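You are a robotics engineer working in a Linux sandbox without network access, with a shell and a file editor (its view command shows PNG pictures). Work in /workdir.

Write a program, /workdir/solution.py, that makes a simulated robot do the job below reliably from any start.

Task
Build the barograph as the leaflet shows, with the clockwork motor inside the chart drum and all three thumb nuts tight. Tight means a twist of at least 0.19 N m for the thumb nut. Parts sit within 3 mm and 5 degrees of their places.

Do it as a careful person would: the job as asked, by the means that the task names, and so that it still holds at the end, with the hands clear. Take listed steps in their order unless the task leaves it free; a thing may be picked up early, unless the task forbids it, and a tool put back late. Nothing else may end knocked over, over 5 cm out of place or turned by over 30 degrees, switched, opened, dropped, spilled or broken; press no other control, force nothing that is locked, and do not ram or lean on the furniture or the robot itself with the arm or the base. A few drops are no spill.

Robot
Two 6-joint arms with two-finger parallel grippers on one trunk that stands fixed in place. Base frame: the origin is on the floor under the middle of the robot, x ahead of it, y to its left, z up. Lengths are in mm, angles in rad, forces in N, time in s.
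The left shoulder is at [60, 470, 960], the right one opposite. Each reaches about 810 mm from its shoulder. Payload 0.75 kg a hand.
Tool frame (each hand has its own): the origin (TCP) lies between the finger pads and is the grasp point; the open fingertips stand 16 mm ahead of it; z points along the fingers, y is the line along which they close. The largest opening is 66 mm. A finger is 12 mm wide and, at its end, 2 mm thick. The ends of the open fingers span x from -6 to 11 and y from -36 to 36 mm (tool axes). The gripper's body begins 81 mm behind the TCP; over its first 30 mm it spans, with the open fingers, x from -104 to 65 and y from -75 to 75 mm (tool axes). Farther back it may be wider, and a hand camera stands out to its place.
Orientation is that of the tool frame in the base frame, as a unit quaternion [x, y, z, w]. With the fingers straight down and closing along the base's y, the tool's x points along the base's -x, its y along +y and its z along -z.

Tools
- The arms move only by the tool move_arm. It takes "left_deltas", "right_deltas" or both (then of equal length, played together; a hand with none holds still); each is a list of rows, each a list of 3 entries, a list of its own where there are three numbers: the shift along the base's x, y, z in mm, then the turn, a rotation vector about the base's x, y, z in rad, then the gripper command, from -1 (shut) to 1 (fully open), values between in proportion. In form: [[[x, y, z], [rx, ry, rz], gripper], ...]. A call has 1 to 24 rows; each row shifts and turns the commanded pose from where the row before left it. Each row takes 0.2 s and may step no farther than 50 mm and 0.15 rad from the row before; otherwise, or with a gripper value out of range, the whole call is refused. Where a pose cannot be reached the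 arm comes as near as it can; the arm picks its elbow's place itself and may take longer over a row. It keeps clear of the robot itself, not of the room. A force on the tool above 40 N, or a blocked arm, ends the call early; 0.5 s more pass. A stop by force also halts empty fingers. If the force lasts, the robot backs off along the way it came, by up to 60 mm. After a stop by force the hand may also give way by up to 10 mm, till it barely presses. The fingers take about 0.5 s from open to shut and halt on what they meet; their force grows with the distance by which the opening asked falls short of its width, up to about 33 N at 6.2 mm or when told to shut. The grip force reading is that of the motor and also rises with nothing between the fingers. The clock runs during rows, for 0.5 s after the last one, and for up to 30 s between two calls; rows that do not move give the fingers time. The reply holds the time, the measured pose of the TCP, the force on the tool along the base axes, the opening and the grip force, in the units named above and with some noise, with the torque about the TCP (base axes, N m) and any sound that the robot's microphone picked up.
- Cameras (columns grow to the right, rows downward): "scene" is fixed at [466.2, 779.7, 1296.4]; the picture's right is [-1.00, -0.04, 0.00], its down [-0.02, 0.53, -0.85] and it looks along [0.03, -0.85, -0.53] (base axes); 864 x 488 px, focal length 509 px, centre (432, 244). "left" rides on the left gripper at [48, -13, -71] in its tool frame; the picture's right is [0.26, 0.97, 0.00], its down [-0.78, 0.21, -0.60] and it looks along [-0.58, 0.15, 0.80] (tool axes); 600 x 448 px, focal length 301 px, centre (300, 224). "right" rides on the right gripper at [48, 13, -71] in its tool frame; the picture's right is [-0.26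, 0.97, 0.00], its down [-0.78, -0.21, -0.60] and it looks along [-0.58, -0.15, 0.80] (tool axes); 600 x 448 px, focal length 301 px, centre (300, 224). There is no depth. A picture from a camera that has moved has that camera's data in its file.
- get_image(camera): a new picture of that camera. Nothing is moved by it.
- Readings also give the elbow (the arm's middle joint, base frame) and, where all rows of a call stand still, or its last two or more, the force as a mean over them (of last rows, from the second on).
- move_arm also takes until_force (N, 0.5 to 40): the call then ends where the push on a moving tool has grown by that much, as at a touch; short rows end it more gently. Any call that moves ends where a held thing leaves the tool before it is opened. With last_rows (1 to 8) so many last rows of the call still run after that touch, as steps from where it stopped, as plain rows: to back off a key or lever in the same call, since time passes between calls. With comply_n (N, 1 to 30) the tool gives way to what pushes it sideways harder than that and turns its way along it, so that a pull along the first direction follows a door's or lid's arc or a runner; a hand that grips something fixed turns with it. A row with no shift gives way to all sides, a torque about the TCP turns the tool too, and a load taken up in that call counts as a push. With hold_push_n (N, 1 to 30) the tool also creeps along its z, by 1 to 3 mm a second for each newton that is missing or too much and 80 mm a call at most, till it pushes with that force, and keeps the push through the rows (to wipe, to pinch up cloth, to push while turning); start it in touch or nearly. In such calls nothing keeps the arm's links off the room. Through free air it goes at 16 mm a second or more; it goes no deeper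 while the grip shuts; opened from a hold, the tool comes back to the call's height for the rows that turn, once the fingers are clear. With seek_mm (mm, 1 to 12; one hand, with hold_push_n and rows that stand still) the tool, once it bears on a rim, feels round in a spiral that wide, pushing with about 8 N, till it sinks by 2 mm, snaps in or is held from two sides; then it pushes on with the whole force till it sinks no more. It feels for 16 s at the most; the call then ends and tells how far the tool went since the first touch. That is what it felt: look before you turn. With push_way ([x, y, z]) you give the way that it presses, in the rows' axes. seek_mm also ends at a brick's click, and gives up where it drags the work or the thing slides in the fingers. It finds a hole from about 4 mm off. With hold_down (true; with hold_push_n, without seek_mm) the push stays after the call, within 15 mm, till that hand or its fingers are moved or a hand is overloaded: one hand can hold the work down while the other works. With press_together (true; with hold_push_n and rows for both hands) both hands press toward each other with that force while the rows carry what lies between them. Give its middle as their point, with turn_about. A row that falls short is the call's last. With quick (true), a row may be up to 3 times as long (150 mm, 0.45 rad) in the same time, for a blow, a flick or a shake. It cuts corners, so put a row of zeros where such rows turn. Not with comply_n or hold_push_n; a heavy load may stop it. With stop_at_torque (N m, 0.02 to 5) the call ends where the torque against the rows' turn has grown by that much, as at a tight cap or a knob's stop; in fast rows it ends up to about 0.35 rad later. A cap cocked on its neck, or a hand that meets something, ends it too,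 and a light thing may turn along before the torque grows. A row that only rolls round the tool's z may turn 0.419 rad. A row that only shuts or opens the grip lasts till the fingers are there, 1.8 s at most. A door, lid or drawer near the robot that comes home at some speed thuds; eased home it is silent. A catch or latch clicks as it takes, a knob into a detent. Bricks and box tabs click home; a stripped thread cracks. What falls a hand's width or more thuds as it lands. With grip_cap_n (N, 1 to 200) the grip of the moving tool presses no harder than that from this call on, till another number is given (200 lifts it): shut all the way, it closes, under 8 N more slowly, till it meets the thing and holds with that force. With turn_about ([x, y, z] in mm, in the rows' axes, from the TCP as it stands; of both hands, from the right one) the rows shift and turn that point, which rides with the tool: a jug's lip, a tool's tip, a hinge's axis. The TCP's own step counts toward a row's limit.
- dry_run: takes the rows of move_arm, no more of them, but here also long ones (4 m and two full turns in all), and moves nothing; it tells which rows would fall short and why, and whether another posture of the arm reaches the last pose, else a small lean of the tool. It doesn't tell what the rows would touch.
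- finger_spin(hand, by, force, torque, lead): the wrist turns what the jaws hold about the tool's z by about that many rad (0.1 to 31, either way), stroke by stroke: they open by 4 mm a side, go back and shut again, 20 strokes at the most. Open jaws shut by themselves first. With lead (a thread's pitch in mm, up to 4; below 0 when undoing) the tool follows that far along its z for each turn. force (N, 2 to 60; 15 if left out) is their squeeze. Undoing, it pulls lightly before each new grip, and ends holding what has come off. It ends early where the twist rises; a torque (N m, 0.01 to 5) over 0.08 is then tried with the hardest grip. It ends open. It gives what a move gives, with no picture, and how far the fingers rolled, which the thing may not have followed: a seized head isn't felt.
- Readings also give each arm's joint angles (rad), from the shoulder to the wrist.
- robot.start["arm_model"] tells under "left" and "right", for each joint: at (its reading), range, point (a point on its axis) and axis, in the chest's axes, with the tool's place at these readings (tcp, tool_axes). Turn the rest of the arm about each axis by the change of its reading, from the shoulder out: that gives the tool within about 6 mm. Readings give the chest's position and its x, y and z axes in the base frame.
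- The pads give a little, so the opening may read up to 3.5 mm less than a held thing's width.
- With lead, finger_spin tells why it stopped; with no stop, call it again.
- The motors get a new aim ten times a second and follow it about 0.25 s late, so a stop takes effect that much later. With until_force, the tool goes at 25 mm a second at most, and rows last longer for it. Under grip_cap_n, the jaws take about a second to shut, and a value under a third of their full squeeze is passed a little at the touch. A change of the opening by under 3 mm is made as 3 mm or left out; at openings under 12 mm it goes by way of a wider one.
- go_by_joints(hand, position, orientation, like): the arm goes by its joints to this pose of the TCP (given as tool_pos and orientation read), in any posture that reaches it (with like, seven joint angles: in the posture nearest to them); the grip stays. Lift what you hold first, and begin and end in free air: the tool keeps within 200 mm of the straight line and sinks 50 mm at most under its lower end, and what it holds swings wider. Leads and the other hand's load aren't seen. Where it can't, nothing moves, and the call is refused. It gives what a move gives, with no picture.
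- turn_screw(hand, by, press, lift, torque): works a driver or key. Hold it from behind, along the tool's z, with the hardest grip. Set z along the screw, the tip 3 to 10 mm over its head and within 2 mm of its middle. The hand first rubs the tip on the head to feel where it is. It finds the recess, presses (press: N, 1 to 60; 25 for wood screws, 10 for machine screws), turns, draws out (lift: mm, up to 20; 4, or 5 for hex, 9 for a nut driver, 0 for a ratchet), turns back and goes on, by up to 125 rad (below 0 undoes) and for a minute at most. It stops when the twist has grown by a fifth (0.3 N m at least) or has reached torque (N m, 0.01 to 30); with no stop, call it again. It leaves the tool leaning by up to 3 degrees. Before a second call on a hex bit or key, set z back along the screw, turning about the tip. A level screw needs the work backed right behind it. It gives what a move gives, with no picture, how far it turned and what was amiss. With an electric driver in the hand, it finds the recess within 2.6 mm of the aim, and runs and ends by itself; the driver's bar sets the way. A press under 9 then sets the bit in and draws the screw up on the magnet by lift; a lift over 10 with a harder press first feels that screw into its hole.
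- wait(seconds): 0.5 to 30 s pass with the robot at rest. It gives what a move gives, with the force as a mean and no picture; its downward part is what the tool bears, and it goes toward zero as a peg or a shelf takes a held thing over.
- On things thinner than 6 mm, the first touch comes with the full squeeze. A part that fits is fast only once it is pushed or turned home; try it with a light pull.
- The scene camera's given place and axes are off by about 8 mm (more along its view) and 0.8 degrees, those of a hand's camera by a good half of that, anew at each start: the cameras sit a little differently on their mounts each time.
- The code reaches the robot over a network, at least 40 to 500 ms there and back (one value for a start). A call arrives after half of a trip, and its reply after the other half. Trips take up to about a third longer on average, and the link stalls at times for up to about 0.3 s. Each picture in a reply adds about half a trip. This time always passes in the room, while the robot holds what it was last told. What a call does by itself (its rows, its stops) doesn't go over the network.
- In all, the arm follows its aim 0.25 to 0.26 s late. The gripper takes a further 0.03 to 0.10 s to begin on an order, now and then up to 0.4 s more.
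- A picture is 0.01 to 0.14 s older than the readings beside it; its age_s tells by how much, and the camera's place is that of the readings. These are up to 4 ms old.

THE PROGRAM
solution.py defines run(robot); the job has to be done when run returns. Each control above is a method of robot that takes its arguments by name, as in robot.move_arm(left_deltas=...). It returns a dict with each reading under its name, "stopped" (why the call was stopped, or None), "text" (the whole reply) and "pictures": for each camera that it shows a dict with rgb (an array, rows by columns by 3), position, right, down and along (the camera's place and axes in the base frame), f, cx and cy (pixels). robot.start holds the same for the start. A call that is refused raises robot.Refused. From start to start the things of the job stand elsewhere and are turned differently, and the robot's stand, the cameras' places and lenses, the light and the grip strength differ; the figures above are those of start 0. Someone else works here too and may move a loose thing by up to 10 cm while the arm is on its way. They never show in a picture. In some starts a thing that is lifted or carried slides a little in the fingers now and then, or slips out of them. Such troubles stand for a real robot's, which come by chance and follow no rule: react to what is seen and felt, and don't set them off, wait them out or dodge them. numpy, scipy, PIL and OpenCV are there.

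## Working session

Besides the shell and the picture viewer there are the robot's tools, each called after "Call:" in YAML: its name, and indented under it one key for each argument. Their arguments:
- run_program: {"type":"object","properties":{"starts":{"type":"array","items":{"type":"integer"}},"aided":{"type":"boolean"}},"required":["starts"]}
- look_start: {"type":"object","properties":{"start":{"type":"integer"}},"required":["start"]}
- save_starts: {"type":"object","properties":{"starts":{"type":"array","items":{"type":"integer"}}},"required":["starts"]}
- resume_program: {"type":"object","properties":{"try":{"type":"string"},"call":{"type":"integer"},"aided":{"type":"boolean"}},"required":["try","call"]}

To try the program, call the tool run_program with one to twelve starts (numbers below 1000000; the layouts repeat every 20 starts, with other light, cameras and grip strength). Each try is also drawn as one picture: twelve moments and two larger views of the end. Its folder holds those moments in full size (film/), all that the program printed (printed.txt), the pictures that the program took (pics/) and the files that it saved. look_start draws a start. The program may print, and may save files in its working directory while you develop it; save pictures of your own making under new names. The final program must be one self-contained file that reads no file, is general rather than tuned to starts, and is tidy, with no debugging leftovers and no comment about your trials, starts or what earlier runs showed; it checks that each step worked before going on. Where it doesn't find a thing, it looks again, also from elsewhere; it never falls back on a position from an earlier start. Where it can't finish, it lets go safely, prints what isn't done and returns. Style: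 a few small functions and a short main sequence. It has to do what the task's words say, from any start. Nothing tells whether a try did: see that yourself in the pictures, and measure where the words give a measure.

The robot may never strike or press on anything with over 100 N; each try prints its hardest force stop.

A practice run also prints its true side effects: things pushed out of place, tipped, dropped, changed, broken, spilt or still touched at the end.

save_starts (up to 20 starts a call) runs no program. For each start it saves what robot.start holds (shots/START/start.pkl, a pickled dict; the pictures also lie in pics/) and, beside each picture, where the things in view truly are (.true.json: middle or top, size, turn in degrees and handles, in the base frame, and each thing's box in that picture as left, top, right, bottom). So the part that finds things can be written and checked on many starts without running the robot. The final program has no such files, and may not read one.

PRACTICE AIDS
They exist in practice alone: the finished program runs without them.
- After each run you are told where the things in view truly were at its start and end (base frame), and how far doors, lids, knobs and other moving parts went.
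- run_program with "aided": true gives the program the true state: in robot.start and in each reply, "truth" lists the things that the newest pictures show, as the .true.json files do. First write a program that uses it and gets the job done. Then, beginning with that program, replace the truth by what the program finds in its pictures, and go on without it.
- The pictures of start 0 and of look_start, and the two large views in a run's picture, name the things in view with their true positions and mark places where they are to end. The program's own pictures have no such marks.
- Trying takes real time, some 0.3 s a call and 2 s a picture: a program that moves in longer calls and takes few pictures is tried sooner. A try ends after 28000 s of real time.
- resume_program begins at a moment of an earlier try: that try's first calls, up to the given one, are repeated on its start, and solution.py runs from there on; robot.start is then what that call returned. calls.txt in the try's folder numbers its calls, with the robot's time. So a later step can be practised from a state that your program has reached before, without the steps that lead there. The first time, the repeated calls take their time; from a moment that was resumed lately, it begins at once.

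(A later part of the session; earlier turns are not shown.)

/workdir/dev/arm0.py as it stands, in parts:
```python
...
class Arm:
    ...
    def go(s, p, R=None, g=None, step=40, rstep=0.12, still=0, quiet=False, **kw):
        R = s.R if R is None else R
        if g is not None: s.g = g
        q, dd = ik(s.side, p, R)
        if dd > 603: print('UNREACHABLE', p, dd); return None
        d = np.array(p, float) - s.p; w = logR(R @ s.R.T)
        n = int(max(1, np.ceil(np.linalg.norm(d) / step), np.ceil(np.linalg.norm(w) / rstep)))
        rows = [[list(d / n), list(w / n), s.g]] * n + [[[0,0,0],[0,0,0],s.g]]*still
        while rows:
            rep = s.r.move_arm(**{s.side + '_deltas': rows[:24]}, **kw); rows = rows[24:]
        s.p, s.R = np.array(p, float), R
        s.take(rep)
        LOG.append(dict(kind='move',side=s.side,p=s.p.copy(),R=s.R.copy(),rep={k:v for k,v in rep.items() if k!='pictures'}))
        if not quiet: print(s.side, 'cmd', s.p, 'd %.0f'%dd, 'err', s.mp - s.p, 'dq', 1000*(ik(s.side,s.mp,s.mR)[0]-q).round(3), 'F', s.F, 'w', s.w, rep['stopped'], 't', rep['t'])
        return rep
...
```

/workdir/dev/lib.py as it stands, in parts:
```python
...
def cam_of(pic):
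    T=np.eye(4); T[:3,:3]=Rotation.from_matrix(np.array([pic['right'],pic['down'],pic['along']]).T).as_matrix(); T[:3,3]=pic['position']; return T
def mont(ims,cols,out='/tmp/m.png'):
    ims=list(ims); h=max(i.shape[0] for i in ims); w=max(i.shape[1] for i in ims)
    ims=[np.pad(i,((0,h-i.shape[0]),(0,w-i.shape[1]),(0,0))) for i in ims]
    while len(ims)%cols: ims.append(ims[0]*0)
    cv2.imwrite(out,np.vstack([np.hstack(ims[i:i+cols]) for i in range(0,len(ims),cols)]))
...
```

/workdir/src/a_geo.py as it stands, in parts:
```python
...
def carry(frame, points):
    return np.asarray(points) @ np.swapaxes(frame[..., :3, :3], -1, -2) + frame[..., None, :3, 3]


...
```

```bash
cd /workdir; cat src/g_work.py src/z_run.py; cat dev/hook.py dev/mk.sh dev/x10.py dev/x8.py
```

```text
# ---------------------------------------------------------------- the work

SURVEY = [(-150, 200, 30, 5), (-20, 335, 0, 10), (60, 335, 35, 15), (60, 335, -30, 15), (130, 335, 0, 25),
          (0, 100, 50, 20)]     # ahead of and beside the plinth, heading, lean
SWING = 45 * DEG
PITCH = 1
TIGHT, FIRM, NUT_DRAG = 0.19, 0.27, 0.03    # N m: asked for, aimed at, taken by a nut that runs freely


class Bench:
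    """Both arms, the plinth with what is fitted to it, and the loose parts."""

    def __init__(self, robot):
        self.arms = [Arm(robot, side) for side in SHOULDER]
        self.plinth, self.loose = Part('plinth', PLINTH), kit()
        self.home = self.room = self.brought = None

    def use(self, arm):
        for other in self.arms:
            if other is not arm:
                other.park()
        return arm

    def nearer_arm(self, point):
        return self.use(min(self.arms, key=lambda arm: norm(point - SHOULDER[arm.side])))

    def on_plinth(self, place, height):
        return self.plinth.pose @ pose((*place, height))

    def obstacles(self, but=None):
        return surface([t for t in [self.plinth] + self.loose if t is not but and t.pose is not None])

    # ------------------------------------------------------------ looking

    def see_plinth(self, view, shift=2., turn=0.008):
        self.plinth.pose = pose(np.r_[self.plinth.pose[:2, 3], TABLE], yaw(self.plinth.pose) * Z)
        return locate(view, self.plinth, doubt(shift, shift, 1.5, .005, .005, turn))

    def find_plinth(self):
        for heading, lean, distance, roll in VIEWPOINTS:
            middle = self.plinth.pose[:3, 3] + 50 * Z
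            if self.see_plinth(self.nearer_arm(middle).look_at(middle, heading, lean, distance, roll), 20, 0.05):
                return
        raise Trouble('the plinth is not found')

    def survey(self, aside=0):
        """Looks over the table with both hands, and finds the loose parts and the table's edge."""
        views = []
        for arm in self.arms:
            for ahead, beside, heading, lean in SURVEY:
                target = self.home[:3, 3] + (ahead, -MIRROR[arm.side] * (beside + aside), 10)
                views.append(self.use(arm).look_at(target, heading + aside / 4, lean, 380))
                views[-1].cover(self.plinth.shape[2:], inv(views[-1].camera) @ self.plinth.pose, 2)
        cells = self.home[:3, 3] + [(x, y, 0) for x in np.arange(-4, 5) * CELL for y in np.arange(-12, 13) * CELL]
        on_plate = (abs(carry(inv(self.plinth.pose), cells)[:, :2]) < (70, 150)).all(1)
        find_parts(views, self.loose, [cell + z * Z for cell, up in zip(cells, on_plate) for z in ((PLATE,) if up else (4, 14))])
        if self.room is None:
            self.room = room_in_front(views, self.home)

    def measure(self, arm, part):
        """Finds the held part and the plinth in one picture. Returns the part's pose on the plinth."""
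        view = arm.look()
        part.pose = view.tool @ arm.held
        firm, slid = play(arm.held, 1, .4, 1, .012, .02, .012), play(arm.held, 4, .4, 4, .012, .15, .012)
        if arm.width < part.width - 6 or not locate(view, part, firm, slid):
            raise Trouble(f'the {part.name} is not seen in the hand')
        held = inv(view.tool) @ part.pose
        if norm(to_six(inv(arm.held) @ held) * [1, 1, 1, 50, 50, 50]) > 2.5:
            arm.held = held
        view.cover(part.shape, inv(view.camera) @ part.pose, 3)
        if not (self.see_plinth(view) or self.see_plinth(view, 20, 0.05)):
            raise Trouble('the plinth is not where it was')
        return inv(self.plinth.pose) @ part.pose

    def sits(self, arm, part, place, height):
        """Looks, from several sides if need be, whether the part sits at this place of the plinth."""
        seat = pose((*place, height))
        hiding = [Solid(carry(inv(seat), s.corners), show='') for s in self.plinth.shape]
        for heading, lean in ((45, 15), (10, 20), (80, 25)):
            view = arm.look_at((self.plinth.pose @ seat)[:3, 3] + part.height / 2 * Z, heading, lean, 230)
            if self.see_plinth(view):
                guess = inv(view.camera) @ self.plinth.pose @ seat
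                found, _, share = view.fit(part.shape + hiding, guess, doubt(.7, .7, 1.5, .01, .01, .02 * part.long), True)
                off = to_six(inv(guess) @ found)
                if share > FOUND and norm(off[:3]) < 2.5 and norm(off[3:]) < 4 * DEG:
                    return True
        return False

    # ------------------------------------------------------------ moving the plinth

    def slide(self, goal):
        """Slides the plinth along the table, holding it by the spindle and the pen's post."""
        middle = self.plinth.pose[:3, 3]
        by, turn = (goal[:3, 3] - middle) * [1, 1, 0], (yaw(goal) - yaw(self.plinth.pose)) * Z
        for arm, place, height, width in zip(self.arms, (SPINDLE, POST), (50, 44), (8, 16.5)):
            point, obstacles = self.on_plinth(place, height)[:3, 3], self.obstacles()
            headings = MIRROR[arm.side] * np.array([80, 85, 90]) * DEG
            costs = grip_costs(arm.side, point, [60 * Z, by, by + 60 * Z], 40,
                               obstacles[norm((obstacles - point)[:, :2], axis=1) > 12], headings)
            lean, heading = np.unravel_index(costs.argmin(), costs.shape)
            arm.opening = 40
            arm.travel(grip_pose(point + 55 * Z, headings[heading], LEANS[lean]))
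            self.see_plinth(arm.look())
            for up in (25, 8, 0):
                arm.shift(self.on_plinth(place, height + up)[:3, 3] - carry(arm.tool, [PAD])[0], 6)
            arm.grip(width)
        steps = np.r_[np.arange(1, 21), 20, 20][:, None] / 20
        motion = pose(middle + steps * by, steps * turn) @ pose(-middle)
        drive({arm: arm.rows(backward(arm.side, motion @ arm.tool)) for arm in self.arms})
        self.plinth.pose = motion[-1] @ self.plinth.pose
        for arm in self.arms:
            arm.let_go(40)
        for arm in self.arms:
            arm.shift(55 * Z, 10)
            arm.park()

    def move_plinth(self, goal, _):
        def away():
            off = to_six(inv(goal) @ self.plinth.pose)
            return norm(off[:2]) > 18 or abs(off[5]) > 8 * DEG

        if away():
            self.slide(goal)
            self.find_plinth()
        if away():
            raise Trouble('the plinth has not got to its place')

    # ------------------------------------------------------------ fitting one part

    def choose(self, seat, name):
        """The part, the arm and the grip that are least awkward for a seat. What lies on the plinth comes first."""
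        parts = [part for part in self.loose if part.name == name and part.pose is not None]
        parts = [part for part in parts if part.pose[2, 3] > TABLE + 24] or parts
        best = min((plan(arm, part, seat, self.plinth.pose, self.obstacles(part)) for part in parts for arm in self.arms),
                   key=lambda choice: choice.cost, default=None)
        if best is None or best.cost > 60:
            raise Trouble(f'no {name} is found within reach')
        return best

    def pick(self, arm, part, heading, lean):
        def goal(up):
            return grip_point(part, part.pose, lean) + up * Z

        top, expected = part.height - part.grip, part.pose
        arm.opening = OPEN
        arm.travel(grip_pose(goal(top + 35), heading, lean))
        for up, sigma in ((top + 18, 4), (8, 2)):
            seen = locate(arm.look(), part, doubt(sigma, sigma, sigma / 2, .005, .005, .01 * sigma * part.long))
            if not seen or norm((part.pose - expected)[:3, 3]) > 15:
                raise Trouble(f'the {part.name} is not where it was')
            part.pose, arm.opening = upright(part.pose), min(OPEN, part.width + 20)
            turn = to_six(grip_pose(0, heading + yaw(part.pose) - yaw(expected), lean) @ inv(arm.tool))[5] * part.long
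            arm.shift(goal(up) - carry(arm.tool, [PAD])[0], 6, turn * Z, goal(up))
        for up in (3, 0):
            arm.shift(goal(up) - carry(arm.tool, [PAD])[0])
        held = inv(arm.tool) @ part.pose
        arm.grip(part.width)
        arm.held, arm.stand = pose(-held[1, 3] * Y) @ held, part.pose if part.long else None
        arm.shift(12 * Z)
        arm.shift(24 * Z, 5)

    def steer(self, arm, part, now, point, angle, pace):
        """Moves the held part from its pose `now` on the plinth to stand upright at a point of the plinth."""
        turn, axes = np.cross(now[:3, 2], Z) + (angle - yaw(now)) * part.long * Z, self.plinth.pose[:3, :3]
        arm.creep(axes @ (point - now[:3, 3]), pace, axes @ turn, part.pose[:3, 3],
                  np.array([.25, .25, 1.5, .01, .01, .004 if part.long else .02]))
        return self.measure(arm, part)

    def enter(self, arm, part, seat, heading, lean):
        """Brings the held part over its seat and starts it on. Returns its pose on the plinth."""
        mouth = np.r_[seat.place, seat.entry + 2]
        outward = (self.on_plinth(seat.place, 0)[:3, 3] - SHOULDER[arm.side]) * [1, 1, 0]
        slant = Z + 0.25 * np.cross(Z, outward) / norm(outward)     # so that the first joint keeps its way
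        swing = 0.25 * DEG * (part.name == 'pen')                   # so that the nib clears the drum
        tool = grip_pose(0, heading + 36 * swing, lean)
        tool[:3, 3] = carry(self.plinth.pose, [mouth + 36 * slant])[0] - tool[:3, :3] @ arm.held[:3, 3]
        arm.travel(tool)
        now = self.measure(arm, part)
        for short in (2, 4, 0, 2, 4, 0):
            aim = mouth - short * np.array([np.cos(heading), np.sin(heading), 0]) @ self.plinth.pose[:3, :3]
            for up in (22, 12, 4, 1, 1):
                if now[2, 3] - mouth[2] > up + 1.5 or (up == 1 and norm((now[:3, 3] - aim)[:2]) > 1.8):
                    now = self.steer(arm, part, now, aim + up * slant, up * swing, 2.5)
            arm.shift(min(0, seat.entry - 2.5 - now[2, 3]) * Z, 1.5)
            for _ in range(2):
                arm.feel(0.04 * (part.name == 'beam'))
                now = self.measure(arm, part)
                if now[2, 3] + 58 * abs(now[2, 1]) * part.long < seat.entry - 4:
                    return now
            arm.shift(34 * Z, 4)
            now = self.measure(arm, part)
        raise Trouble(f'the {part.name} does not go on')

    def lower(self, arm, part, seat, now):
        """Takes a part that is started on down to its seat, lets go and draws back."""
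        for extra in (1.5, 4):
            if now[2, 3] > seat.release + 2.2:
                arm.shift((seat.release - extra - now[2, 3]) * Z, 4)
                now = self.measure(arm, part)
        arm.let_go(part.width + 10)
        arm.shift((seat.entry + 30 - seat.release) * Z, 12)

    def set_down(self, arm, heading):
        """Puts a long part back on its stand, any other on the spare spot at this heading, and draws back."""
        spot = pose(self.on_plinth(SPARE.place, PLATE)[:3, 3], heading * Z) if arm.stand is None else arm.stand
        arm.travel(pose(15 * Z) @ spot @ inv(arm.held))
        for up in (5, -1):
            arm.shift((spot - arm.tool @ arm.held)[:3, 3] + up * Z)
        arm.let_go(arm.width + 14)
        arm.shift(40 * Z, 8)
        return spot

    def hand_over(self, name):
        """Moves a part to the spare spot, from where the other arm can take it."""
        _, arm, part, lean, pick_heading, heading = self.choose(SPARE, name)
        self.pick(self.use(arm), part, pick_heading, lean)
        part.pose = self.set_down(arm, yaw(grip_pose(0, heading, lean) @ arm.held))

    def fit(self, seat, attempt):
        """Fetches a part, puts it in its seat and sees that it is there."""
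        height = seat.release if seat.part == 'nut' else seat.height
        if attempt:
            if self.brought and self.sits(self.nearer_arm(self.on_plinth(seat.place, 0)[:3, 3]), self.brought, seat.place, height):
                return
            self.survey((-50, 0, 50)[attempt % 3])
        choice = self.choose(seat, seat.part)
        if seat.part == 'nut' and choice.lean > 30 * DEG:   # a nut seen edge-on can't be placed closely
            self.hand_over(seat.part)
            choice = self.choose(seat, seat.part)
        _, arm, part, lean, pick_heading, seat_heading = choice
        self.pick(self.use(arm), part, pick_heading, lean)
        self.brought = part
        self.lower(arm, part, seat, self.enter(arm, part, seat, seat_heading, lean))
        if not self.sits(arm, part, seat.place, height):
            raise Trouble(f'the {part.name} is not seen in its place')

    def tighten(self, seat, attempt):
        nut = self.brought
        nut.pose = self.on_plinth(seat.place, seat.height + 3)
        arm = self.nearer_arm(nut.pose[:3, 3])
        Wrench(arm, nut, seat.height).work(0 if attempt else (seat.release - seat.height) / PITCH - 0.75)
        self.find_plinth()
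        if not self.sits(self.use(arm), nut, seat.place, seat.height):
            raise Trouble('the nut is not seen in its place')

    def build(self, seat):
        self.retry(7, self.fit, seat)
        if seat.part == 'nut':
            self.retry(3, self.tighten, seat)
        self.plinth.shape = self.plinth.shape + [s.moved(pose((*seat.place, seat.height))) for s in self.brought.shape]
        self.loose.remove(self.brought)
        self.brought = None

    # ------------------------------------------------------------ when something goes wrong

    def clear_hands(self):
        """Sets down whatever a hand still holds, and takes both hands away."""
        for arm in self.arms:
            if arm.held is not None and arm.width > 8:
                self.set_down(arm, yaw(arm.tool @ arm.held))
            elif arm.tool[2, 3] < CLEAR + 15 or arm.opening < 5:
                arm.let_go(max(arm.opening, arm.width + 12))
                arm.shift(40 * Z, 8)
        for arm in self.arms:
            arm.park()

    def retry(self, tries, step, target):
        """Runs a step until it works; after a failure the hands are cleared and the plinth is looked for."""
        for attempt in range(tries):
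            try:
                if attempt:
                    self.clear_hands()
                    self.find_plinth()
                return step(target, attempt)
            except Trouble as trouble:
                print('Trouble:', trouble)
        raise Trouble('a step keeps failing')


class Wrench:
    """A hand that turns a nut stroke by stroke about the nut's own axis, leaning as much as its reach needs."""

    def __init__(self, arm, nut, seat_height):
        self.arm, self.nut, self.angle, self.bias, self.running = arm, nut, 0, np.zeros(3), [0.07]
        self.outward = np.arctan2(*(nut.pose[:3, 3] - SHOULDER[arm.side])[1::-1])
        stretch = norm(wrist(arm.side, grip_pose(nut.pose[:3, 3] + 20 * Z, self.outward + SWING, LEANS)), axis=1)
        self.lean = LEANS[np.argmax(stretch < REACH + 3)]
        self.height = TABLE + seat_height + tip_depth(self.lean) + 3

    def tool(self, angle, up=0):
        return grip_pose(np.r_[self.nut.pose[:2, 3], self.height + up] + self.bias, self.outward + angle, self.lean)

    def error(self):
        return carry(self.arm.tool, [PAD])[0] - np.r_[self.nut.pose[:2, 3], self.height]

    def see_nut(self):
        if not locate(self.arm.look(), self.nut, doubt(1.5, 1.5, 1.5, .003, .003, 0)):
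            raise Trouble('the nut is not seen between the fingers')
        self.nut.pose = upright(self.nut.pose)

    def turn_to(self, angle):
        """Swings the hand round the nut. Returns the clockwise twist as read."""
        angles, self.angle = np.linspace(self.angle, angle, int(abs(angle - self.angle) / 0.13) + 2)[1:], angle
        self.arm.follow([self.tool(a) for a in angles], rest=0)
        return self.arm.reply[self.arm.side + '_moment'][2]

    def approach(self):
        self.arm.opening = self.nut.width + 10
        self.arm.travel(self.tool(0, 26))
        for up in (14, 6, 1):
            self.see_nut()
            self.arm.shift(up * Z - self.error(), 4)
        self.bias = (forward(self.arm.side, self.arm.want) - self.arm.tool)[:3, 3]

    def stroke(self, step, look):
        """Grips, turns in steps that shorten once the twist grows, and lets go.
        Returns the highest twist beyond that of the freely running nut and the joints."""
        self.turn_to(SWING)
        if look:
            self.see_nut()
        self.bias -= 0.5 * (self.error() - self.error().clip(-1, 1))
        self.arm.grip(self.nut.width)
        peak = 0
        while self.angle > -SWING and peak < FIRM:
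            twist = self.turn_to(max(self.angle - (step if peak < 0.09 else 0.06), -SWING))
            peak = max(peak, twist - np.median(self.running))
            self.running += [twist] * int(peak < 0.09)
        (self.arm.set_opening if peak < 0.09 else self.arm.let_go)(self.nut.width + 10)
        return peak

    def work(self, free_turns):
        """Runs the nut down until it is firm, or until it is tight and the fingers keep slipping on it."""
        self.approach()
        peaks = []
        for count in range(40):
            peaks.append(self.stroke(2 * SWING if count * SWING / np.pi < free_turns else 0.2, count % 3 == 0))
            if peaks[-1] >= FIRM or sum(peak > TIGHT - NUT_DRAG for peak in peaks) == 3:
                return self.arm.shift(30 * Z, 8)
        raise Trouble('the nut does not get tight')


def assemble(bench, seats):
    """The leaflet's steps. The rods lie at the arms' limit, so the plinth is drawn nearer while they are built on."""
    for arm in bench.arms:
        arm.relax()
        arm.park()
    bench.home = bench.plinth.pose = calibrate(bench.arms)
    bench.survey()
    bench.retry(4, bench.move_plinth, pose(-min(125, bench.room - 20) * X) @ bench.home)
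    while seats:
        if seats[0] is RECORDER[0]:
            bench.retry(4, bench.move_plinth, bench.home)
        bench.build(seats[0])
        seats.pop(0)
    for arm in bench.arms:
        arm.park()


def run(robot):
    bench, seats = Bench(robot), MOVEMENT + RECORDER
    try:
        assemble(bench, seats)
        print('The barograph is built.')
    except (Trouble, robot.Refused) as trouble:
        print(f'Stopped: {trouble}. Not done:', ', '.join(seat.part for seat in seats))
        with suppress(Trouble, robot.Refused):
            bench.clear_hands()

# ---- development hooks
import sys, pickle, time, re
SEEN = set()
np.set_printoptions(precision=2, suppress=True, linewidth=200)
LOG = []; COUNT = [0]; CALLS = [0]; SHARES = []; MOVED = [0]
def draw(v, shape, T, txt=''):
    im = v.rgb[..., ::-1].copy(); im[v.free == 0] = im[v.free == 0] * .8 + [30, 0, 0]
    e = outline(shape, inv(T)[:3, 3]); at, n, w = v.project(e, T); off, cl, fr = v.nearest_edges(at, n, e[:, 7], 2)
    for i, p in enumerate(at):
        if np.abs(p).max() < 2000: cv2.circle(im, tuple(np.rint(p * 8).astype(int).tolist()), 5, (255, 255, 0) if not fr[i] else (0, 255, 0) if abs(off[i]) < .8 and cl[i] > .3 else (0, 0, 255), -1, cv2.LINE_AA, 3)
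    im = im[::-1, ::-1].copy(); cv2.putText(im, txt, (4, 14), 0, .5, (0, 255, 255)); return im
_fit = View.fit
def _fit2(self, shape, frame, spread, *a, **k):
    out = _fit(self, shape, frame, spread, *a, **k); COUNT[0] += 1
    who = sys._getframe(1).f_code.co_name; SHARES.append(round(float(out[2]), 2)); MOVED[0] = to_six(inv(frame) @ out[0]) * [1, 1, 1, 57, 57, 57]
    print('   fit %03d pic %d %s n=%d share %.2f moved' % (COUNT[0], self.number, who, len(shape), out[2]), to_six(inv(frame) @ out[0]) * [1, 1, 1, 57, 57, 57], 'sd', np.sqrt(np.diag(out[1])) * [1, 1, 1, 57, 57, 57])
    if who != 'add' and (who == 'sits' or len(a) and a[0] and (out[2] < .4 or COUNT[0] % 12 < 2)): cv2.imwrite('fit%04d.jpg' % COUNT[0], draw(self, shape, out[0], '%d pic %d %s %.2f' % (COUNT[0], self.number, who, out[2])), [1, 80])
    return out
View.fit = _fit2
_look = Arm.look
def _look2(self, *a, **k):
    v = _look(self, *a, **k); v.number = len(LOG)
    LOG.append(dict(kind='pic', side=self.side, png=cv2.imencode('.jpg', v.rgb, [1, 97, cv2.IMWRITE_JPEG_SAMPLING_FACTOR, cv2.IMWRITE_JPEG_SAMPLING_FACTOR_444])[1], f=v.focal, camera=v.camera, tool=v.tool, mount=self.mount, width=self.width, read=v.read, truth=self.robot.truth, call=CALLS[0]))
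    return v
Arm.look = _look2
class Spy:
    def __init__(s, robot): s.r, s.start, s.Refused, s.truth = robot, robot.start, robot.Refused, robot.start.get('truth')
    def __getattr__(s, name):
        def call(**kw):
            rep = getattr(s.r, name)(**kw); CALLS[0] += 1
            if name == 'get_image': s.truth = rep.get('truth')
            if rep.get('stopped'): print('   STOPPED', CALLS[0], rep['stopped'])
            new = set()
            for l in rep.get('text', '').split('\n'):
                key = re.sub(r'[-+0-9.,\[\] ]+', ' ', l)
                if any(w in l.lower() for w in ('sound', 'thud', 'click', 'crack', 'hear', 'short', 'reach')) or (name != 'get_image' and SEEN and key not in SEEN and 'mean force' not in l and 'joints allow' not in l): print('   TEXT', CALLS[0], l[:400])
                new.add(key)
            if name == 'move_arm': SEEN.update(new)
            return rep
        return call
def truth(robot, name):
    t = robot.truth; t = t['things'] if isinstance(t, dict) else t
    return [(x['centre'], x['yaw'], x['tilt']) for x in t or [] if name in x['name']]
def state(a): return '%s call %d t %.0f at %s F %s M %s w %.1f f %.1f' % (a.side, CALLS[0], a.reply['t'], a.tool[:3, 3], np.array(a.reply[a.side + '_wrist_force']), np.array(a.reply[a.side + '_moment']), a.width, a.reply[a.side + '_finger_force'])
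def checkpoint(name, b, **more):
    print('CHECKPOINT', name, 'call', CALLS[0])
    pickle.dump(dict(call=CALLS[0], arms=[{k: v for k, v in a.__dict__.items() if k not in ('robot', 'reply')} for a in b.arms], home=b.home, room=b.room, P=b.plinth.pose,
        loose=[(p.name, p.pose) for p in b.loose], **more), open('cp_%s.pkl' % name, 'wb'))
def restore(robot):
    import base64
    b = Bench(robot); cp = min((pickle.loads(base64.b64decode(x)) for x in SAVED), key=lambda c: sum(norm(a.read - d['read']) for a, d in zip(b.arms, c['arms']))); b.cp = cp; CALLS[0] = cp['call']; b.home, b.room, b.plinth.pose = cp['home'], cp['room'], cp['P']
    for a, d in zip(b.arms, cp['arms']): a.__dict__.update(d); a.note(robot.start)
    b.loose = []
    for n, p in cp['loose']: q = next(k for k in kit() if k.name == n); q.pose = p; b.loose.append(q)
    seats = MOVEMENT + RECORDER
    for s in seats[:cp['done']]: b.plinth.shape = b.plinth.shape + [x.moved(pose((*s.place, s.height))) for x in next(k for k in kit() if k.name == s.part).shape]
    return b, seats[cp['done']:]
def wrap(cls, name, after=None, before=None):
    f = getattr(cls, name)
    def g(self, *a, **k):
        if before: before(self, *a)
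        out = f(self, *a, **k)
        if after: after(self, out, *a)
        return out
    setattr(cls, name, g)
DONE = lambda b: 15 - len(b.loose)
def _survey(b, out, *a):
    print('survey room', b.room, 'call', CALLS[0])
    for p in b.loose:
        t = [np.array(x['centre']) for e in LOG[-12:] for x in e['truth'] or [] if NAMES[p.name] in x['name']]
        print('  ', p.name, None if p.pose is None else (p.pose[:3, 3].round(1), round(yaw(p.pose) / DEG, 1), t and min((p.pose[:2, 3] - c[:2] for c in t), key=norm).round(0)))
    checkpoint('survey%d' % CALLS[0], b, done=DONE(b))
wrap(Bench, 'survey', _survey)
wrap(Bench, 'choose', lambda b, o, s, n: print('==', n, s.place, o.arm.side, 'cost %.1f lean %.0f h %.0f %.0f' % (o.cost, o.lean / DEG, o.pick_heading / DEG, o.seat_heading / DEG), 'call', CALLS[0]))
wrap(Bench, 'pick', lambda b, o, a, p, *r: print(' picked', state(a), 'held', a.held[:3, 3], 'from', p.pose[:3, 3]))
SEAT = [None]
wrap(Bench, 'enter', before=lambda b, a, p, s, *r: SEAT.__setitem__(0, s))
CREEP = []
_nnls = nnls
def nnls(*a):
    o = _nnls(*a); CREEP[:] = [round(o[1], 1)]; return o
def _measure(b, now, a, p):
    LOG[-1].update(part=p.name, part_pose=p.pose, plinth=b.plinth.pose, done=DONE(b))
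    print('  m', len(LOG) - 1, now[:3, 3] - (*SEAT[0].place, SEAT[0].entry), 'tilt', now[:2, 2] / DEG, 'yaw %.1f' % (yaw(now) / DEG) if p.long else '', 'held', (inv(a.tool) @ p.pose)[:3, 3], 'w %.1f' % a.width, 'q', SHARES[-6:], CREEP)
wrap(Bench, 'measure', _measure)
wrap(Bench, 'sits', lambda b, o, a, p, pl, h: LOG[-1].update(sits=p.name, plinth=b.plinth.pose, done=DONE(b)) or print(' sits', o, SHARES[-3:], MOVED[0], tr(a.robot, NAMES[p.name], pl)))
wrap(Bench, 'build', lambda b, o, s: checkpoint('%02d' % DONE(b), b, done=DONE(b)))
wrap(Bench, 'move_plinth', lambda b, o, g, n: (print('plinth', b.plinth.pose[:3, 3], yaw(b.plinth.pose) / DEG, 'goal', g[:3, 3], truth(b.arms[0].robot, 'plinth')), checkpoint('moved%02d' % DONE(b), b, done=DONE(b))))
TW = []
wrap(Wrench, 'turn_to', lambda w, o, a: TW.append(o))
wrap(Wrench, 'stroke', before=lambda *a: TW.clear())
wrap(Wrench, 'stroke', lambda w, o, *a: print('  stroke %.2f' % o, np.array(TW), 'w %.1f' % w.arm.width, 'err', w.error(), 'bias', w.bias, 'nut z %.1f' % (w.nut.pose[2, 3] - TABLE), 'lean %.0f' % (w.lean / DEG), [(c[2] - 747, y) for c, y, t in truth(w.arm.robot, 'nut') if norm(c[:2] - w.nut.pose[:2, 3]) < 25]))
wrap(Calibration, 'look_round', lambda c, o, a, f: print('cal', a.side, o, to_six(c.plinth(c.x))[[0, 1, 5]], np.array([norm(m) for m in c.misfits(c.x)]).round(1)))
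_drive = drive
def drive(rows):
    try: _drive(rows)
    finally:
        f = sys._getframe(1); names = []
        while f and len(names) < 5: names.append(f.f_code.co_name); f = f.f_back
        for a in rows: JOINTS.append(dict(side=a.side, call=CALLS[0], who=names, aim=a.aim + a.offsets, want=a.want, joints=a.joints, rising=a.rising, rows=len(rows[a]), held=a.held is not None, F=a.reply[a.side + '_wrist_force'], M=a.reply[a.side + '_moment'], w=a.width, real=time.time(), cpu=time.process_time(), t=a.reply['t']))
JOINTS = []
TROUBLES = [0, 6]
def watch(name):
    f = getattr(Bench, name)
    def g(b, *a):
        try: return f(b, *a)
        except Trouble as t:
            print('!! TROUBLE', name, t, 'pic', len(LOG), 'fit', COUNT[0], [state(a) for a in b.arms]); TROUBLES[0] += 1
            checkpoint('trouble%d' % CALLS[0], b, done=DONE(b)); dump()
            if TROUBLES[0] > TROUBLES[1]: raise RuntimeError(t)
            raise
    setattr(Bench, name, g)
for name in ('fit', 'tighten', 'move_plinth'): watch(name)
def dump(): pickle.dump(LOG, open('log.pkl', 'wb')); pickle.dump(JOINTS, open('joints.pkl', 'wb'))
wrap(Bench, 'build', before=lambda b, s: print('-- real %.0f cpu %.0f' % (time.time() - T0, time.process_time())))
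T0 = time.time()
def stop_at_trouble(n=0): TROUBLES[1] = n
def run(robot):
    sys.stdout = open('out.txt', 'w', buffering=1); t0 = time.time(); c0 = time.process_time()
    try: main(Spy(robot))
    except Exception:
        import traceback; traceback.print_exc(file=sys.stdout)
    finally:
        print('real %.0f s cpu %.0f s calls %d pics %d' % (time.time() - t0, time.process_time() - c0, CALLS[0], len(LOG)))
        dump(); sys.stdout.close(); sys.stdout = sys.__stdout__
NAMES = dict(drum='drum', motor='motor', capsule='capsule', beam='beam', pillar='pillar', pen='pen arm', bottle='bottle', nut='nut')
def tr(robot, name, place):
    pl = truth(robot, 'plinth')
    if not pl: return truth(robot, name)
    F = inv(pose((*pl[0][0][:2], 740), (pl[0][1] + 90) * DEG * Z))
    o = [(carry(F, [c])[0] - (*place, 0), y, t) for c, y, t in truth(robot, name)]
    return ' '.join('%s yaw %s tilt %s;' % (c.round(1), y, t) for c, y, t in o if norm(c[:2]) < 110), pl[0][:2]

def _feel(a, *r): print('  feel', state(a))
wrap(Arm, 'feel', lambda a, o, *r: _feel(a))
def _true(b, now, a, p):
    if a.robot.truth and now[2, 3] - SEAT[0].entry < 1.5 and p.name in ('beam', 'motor', 'drum', 'pen'): print('     true', tr(a.robot, NAMES[p.name], SEAT[0].place)[0])
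wrap(Bench, 'measure', _true)
#!/bin/bash
# usage: mk.sh experiment.py [checkpoint.pkl ...]
cd /workdir; cat src/[a-y]_*.py dev/hook.py $1 > solution.py; shift
echo "SAVED=[]" >> solution.py
for f in "$@"; do echo "SAVED.append('$(base64 -w0 $f)')" >> solution.py; done
python3 -m py_compile solution.py && wc -l solution.py
def main(robot):
    stop_at_trouble(4)
    assemble(Bench(robot), MOVEMENT + RECORDER)
    print('BUILT')
def main(robot):
    stop_at_trouble()
    b, seats = restore(robot)
    for s in (seats[:-3] if b.cp['done'] else RECORDER): b.build(s)
```

```bash
cd /workdir; cat dev/slips.py; python3 dev/slips.py '02[2-8]' 2>&1 | tail -50; ls runs | tail -40; ls shots | head -30; cat dev/lib.py
```

```text
from lib import *
for d in sorted(sum((glob.glob('runs/%s_start*'%a) for a in sys.argv[1:]),[])):
    if not glob.glob(d+'/joints.pkl'): continue
    last={}; n=0
    for e in pickle.load(open(d+'/joints.pkl','rb')):
        if 't' not in e: break
        p=last.get(e['side']); T=forward(e['side'],e['joints'])[:3,3]
        if 'grip' in e['who'] and 'pick' in e['who']: g=e; n+=1
        if p and p['held']|('grip' in p['who']) and e['held'] and p['w']>8 and e['w']<p['w']-4: print(d[5:],'lift',n,'call',e['call'],'w',p['w'],e['w'],'from',forward(p['side'],p['joints'])[:3,3].round(),'to',T.round(),e['who'][1:4])
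        last[e['side']]=e
    print(d[5:],'lifts',n)
024_start9 lifts 3
025_start0 lifts 5
026_start0 lifts 0
027_start12 lifts 16
028_start1 lifts 11
028_start11 lifts 10
028_start13 lifts 15
028_start2 lift 6 call 324 w 50.9 0.0 from [444. 299. 801.] to [443. 298. 917.] ['go', 'travel', 'enter']
028_start2 lift 7 call 348 w 24.4 0.0 from [ 419. -349.  800.] to [ 420. -348.  892.] ['go', 'travel', 'enter']
028_start2 lift 11 call 680 w 21.1 0.0 from [ 476. -356.  778.] to [ 476. -356.  803.] ['shift', 'pick', 'g']
028_start2 lifts 12
028_start4 lift 14 call 1509 w 20.6 0.0 from [639. 307. 880.] to [640. 306. 975.] ['go', 'travel', 'enter']
028_start4 lifts 16
028_start5 lift 12 call 1141 w 24.4 0.0 from [431. 339. 802.] to [431. 340. 909.] ['go', 'travel', 'enter']
028_start5 lifts 13
028_start7 lifts 16
028_start8 lift 12 call 1096 w 21.2 16.6 from [440. -76. 894.] to [443. -73. 875.] ['shift', 'lower', 'fit']
028_start8 lifts 15
011_start1
012_start1
012_start7
012_start9
013_start1
014_start1
015_start1
016_start1
017_start1
018_start1
019_start1
020_start1
021_start1
022_start1
023_start0
023_start9
024_start9
025_start0
026_start0
027_start1
027_start12
027_start2
027_start4
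027_start5
027_start7
028_start1
028_start11
028_start13
028_start2
028_start4
028_start5
028_start7
028_start8
029_start8
030_start8
031_start11
032_start11
033_start8
034_start8
035_start2
0
1
10
11
12
13
14
15
16
17
18
19
2
3
4
5
6
7
8
9
import sys,pickle,time,glob
for f in sorted(glob.glob('/workdir/src/[a-y]_*.py')): exec(compile(open(f).read(),f,'exec'))
np.set_printoptions(precision=2,suppress=True,linewidth=200)
def pics(run): return [e for e in pickle.load(open('/workdir/runs/'+run+'/log.pkl','rb')) if e['kind']=='pic']
def cam_of(pic):
    T=np.eye(4); T[:3,:3]=Rotation.from_matrix(np.array([pic['right'],pic['down'],pic['along']]).T).as_matrix(); T[:3,3]=pic['position']; return T
def mont(ims,cols,out='/tmp/m.png'):
    ims=list(ims); h=max(i.shape[0] for i in ims); w=max(i.shape[1] for i in ims)
    ims=[np.pad(i,((0,h-i.shape[0]),(0,w-i.shape[1]),(0,0))) for i in ims]
    while len(ims)%cols: ims.append(ims[0]*0)
    cv2.imwrite(out,np.vstack([np.hstack(ims[i:i+cols]) for i in range(0,len(ims),cols)]))
def draw(v,shape,T,s=1,im=None,crop=None,txt='',flip=True):
    if im is None:
        im=v.rgb[...,::-1].copy(); im[v.free==0]=im[v.free==0]*.7+[40,0,0]
        im=cv2.resize(im,None,fx=s,fy=s,interpolation=cv2.INTER_CUBIC)
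    e=outline(shape,inv(T)[:3,3]); at,n,w=v.project(e,T); off,cl,fr=v.nearest_edges(at,n,e[:,7],2)
    for i,p in enumerate(at):
        if np.abs(p).max()<2000: cv2.circle(im,tuple(np.rint(((p+.5)*s-.5)*8).astype(int).tolist()),7,(255,255,0) if not fr[i] else (0,255,0) if abs(off[i])<.8 and cl[i]>.3 else (0,0,255),-1,cv2.LINE_AA,3)
    if crop:
        c=((at.min(0)+at.max(0))/2*s).clip(0,[600*s,448*s]).astype(int); im=np.pad(im,((crop,crop),(crop,crop),(0,0)))[c[1]:c[1]+2*crop,c[0]:c[0]+2*crop]
    if flip: im=im[::-1,::-1].copy()
    if txt: cv2.putText(im,txt,(4,14),0,.5,(0,255,255))
    return im
MOUNT={'left':pose((48.4,-12.3,-70.9),(-.543,-.419,1.263)),'right':pose((48.2,12.3,-70.7),(-.4476,-.583,1.7585))}
def views(run):
    o=[]
    for e in pickle.load(open('/workdir/runs/'+run+'/log.pkl','rb')):
        if e['kind']!='pic': continue
        o.append(e)
    return o
def view(e,hide=True):
    v=View(dict(rgb=cv2.imdecode(e['png'],1),f=e.get('f',301.),cx=300.,cy=224.)); v.__dict__.update({k:e[k] for k in('camera','tool','read')})
    if hide: v.cover(fingers(e['width'],True),inv(e['mount']),3)
    return v
```

```bash
cd /workdir; ls shots/0 shots/0/pics; python3 - <<'E'
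import json,glob
for f in sorted(glob.glob('shots/0/pics/*scene*.true.json')):
    d=json.load(open(f)); 
    t=d['things'] if isinstance(d,dict) else d
    if isinstance(d,dict): print([k for k in d])
    for x in t: print({k:v for k,v in x.items() if k not in('box',)})
E
```

```text
shots/0:
pics
start.pkl

shots/0/pics:
000_left.json
000_left.png
000_left.true.json
000_right.json
000_right.png
000_right.true.json
000_scene.json
000_scene.png
000_scene.true.json
['time_s', 'things']
{'name': 'aneroid capsule', 'centre': [478.0, 215.0, 754.0], 'size': [52.0, 52.0, 12.0], 'yaw': -89.0, 'tilt': 0, 'foot_top_z': [748.0, 760.0]}
{'name': 'aneroid capsule', 'centre': [477.0, 285.0, 754.0], 'size': [52.0, 52.0, 12.0], 'yaw': -89.0, 'tilt': 0, 'foot_top_z': [748.0, 760.0]}
{'name': 'aneroid capsule', 'centre': [553.0, 216.0, 754.0], 'size': [52.0, 52.0, 12.0], 'yaw': -89.0, 'tilt': 0, 'foot_top_z': [748.0, 760.0]}
{'name': 'aneroid capsule', 'centre': [552.0, 286.0, 754.0], 'size': [52.0, 52.0, 12.0], 'yaw': -89.0, 'tilt': 0, 'foot_top_z': [748.0, 760.0]}
{'name': 'aneroid capsule', 'centre': [552.0, 356.0, 754.0], 'size': [52.0, 52.0, 12.0], 'yaw': -89.0, 'tilt': 0, 'foot_top_z': [748.0, 760.0]}
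{'name': 'brass pillar', 'centre': [672.0, -322.0, 794.0], 'size': [18.0, 18.0, 92.0], 'yaw': -93.0, 'tilt': 0, 'foot_top_z': [748.0, 840.0]}
{'name': 'brass pillar', 'centre': [669.0, -382.0, 794.0], 'size': [18.0, 18.0, 92.0], 'yaw': -93.0, 'tilt': 0, 'foot_top_z': [748.0, 840.0]}
{'name': 'cross beam', 'centre': [529.0, -379.0, 760.0], 'size': [144.0, 22.0, 8.0], 'yaw': -93.0, 'tilt': 0, 'foot_top_z': [756.0, 764.0]}
{'name': 'clockwork motor', 'centre': [658.0, 217.0, 772.0], 'size': [58.0, 58.0, 48.0], 'yaw': -89.0, 'tilt': 0, 'foot_top_z': [748.0, 796.0]}
{'name': 'chart drum', 'centre': [657.0, 327.0, 796.0], 'size': [66.0, 66.0, 97.0], 'yaw': -89.0, 'tilt': 0, 'foot_top_z': [748.0, 845.0]}
{'name': 'pen arm', 'centre': [595.0, -398.0, 770.0], 'size': [254.0, 22.0, 29.0], 'yaw': -93.0, 'tilt': 0, 'foot_top_z': [756.0, 785.0]}
{'name': 'ink bottle', 'centre': [460.0, -445.0, 771.0], 'size': [24.0, 24.0, 46.0], 'yaw': -93.0, 'tilt': 0, 'foot_top_z': [748.0, 794.0]}
{'name': 'thumb nut', 'centre': [468.0, -310.0, 755.0], 'size': [26.0, 26.0, 14.0], 'yaw': -93.0, 'tilt': 0, 'foot_top_z': [748.0, 762.0]}
{'name': 'thumb nut', 'centre': [464.0, -370.0, 755.0], 'size': [26.0, 26.0, 14.0], 'yaw': -93.0, 'tilt': 0, 'foot_top_z': [748.0, 762.0]}
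{'name': 'thumb nut', 'centre': [477.0, 358.0, 755.0], 'size': [26.0, 26.0, 14.0], 'yaw': -89.0, 'tilt': 0, 'foot_top_z': [748.0, 762.0]}
{'name': 'barograph plinth', 'centre': [592.0, -50.0, 812.0], 'size': [320.0, 156.0, 144.0], 'yaw': -90.0, 'tilt': 0, 'foot_top_z': [740.0, 884.0]}
```

View /workdir/start0/pics/000_scene.png

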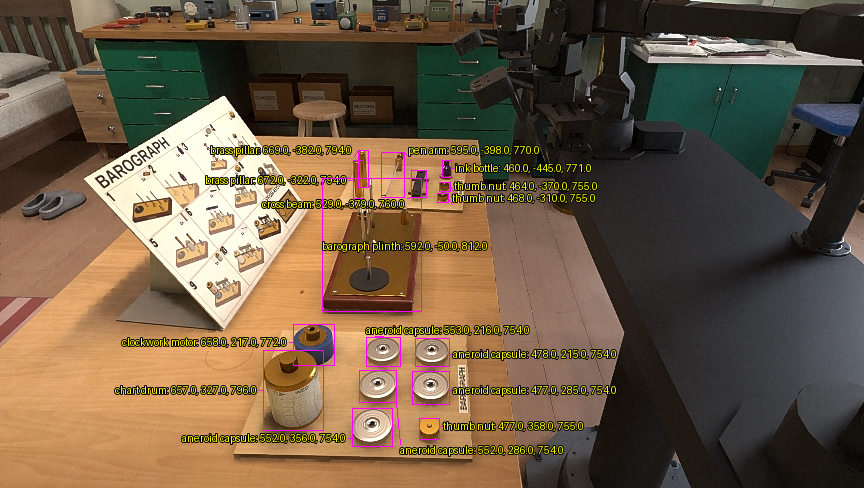

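```bash
cd /workdir; cat > dev/t.py <<'E'
import sys; sys.path.insert(0,'dev')
from lib import *
import json
C={s:(542,-50) for s in range(20)}
for s in (0,3,12,15,18): C[s]=(592,-50)
for s in (1,17): C[s]=(592,0)
for s in (7,11): C[s]=(542,-100)
ims=[]
for s in range(20):
    st=pickle.load(open(f'shots/{s}/start.pkl','rb')); p=st['pictures']['scene']
    T=inv(cam_of(p)); im=p['rgb'][...,::-1].copy()
    def px(P):
        q=carry(T,P); return (q[:,:2]/q[:,2:]*p['f']+[p['cx'],p['cy']])
    a=np.linspace(0,6.28,30)
    for sy in (1,-1):
        c=np.array([C[s][0]-130,C[s][1]+sy*540,740.])
        cv2.polylines(im,[px(c+50*np.c_[np.cos(a),np.sin(a),0*a]).round().astype('i4')],True,(0,0,255),2)
    cv2.putText(im,str(s),(5,30),0,1,(0,255,255),2)
    ims.append(cv2.resize(im,None,fx=.5,fy=.5,interpolation=cv2.INTER_AREA))
mont(ims,4)
E
python3 dev/t.py
```

```text
(no output)
```

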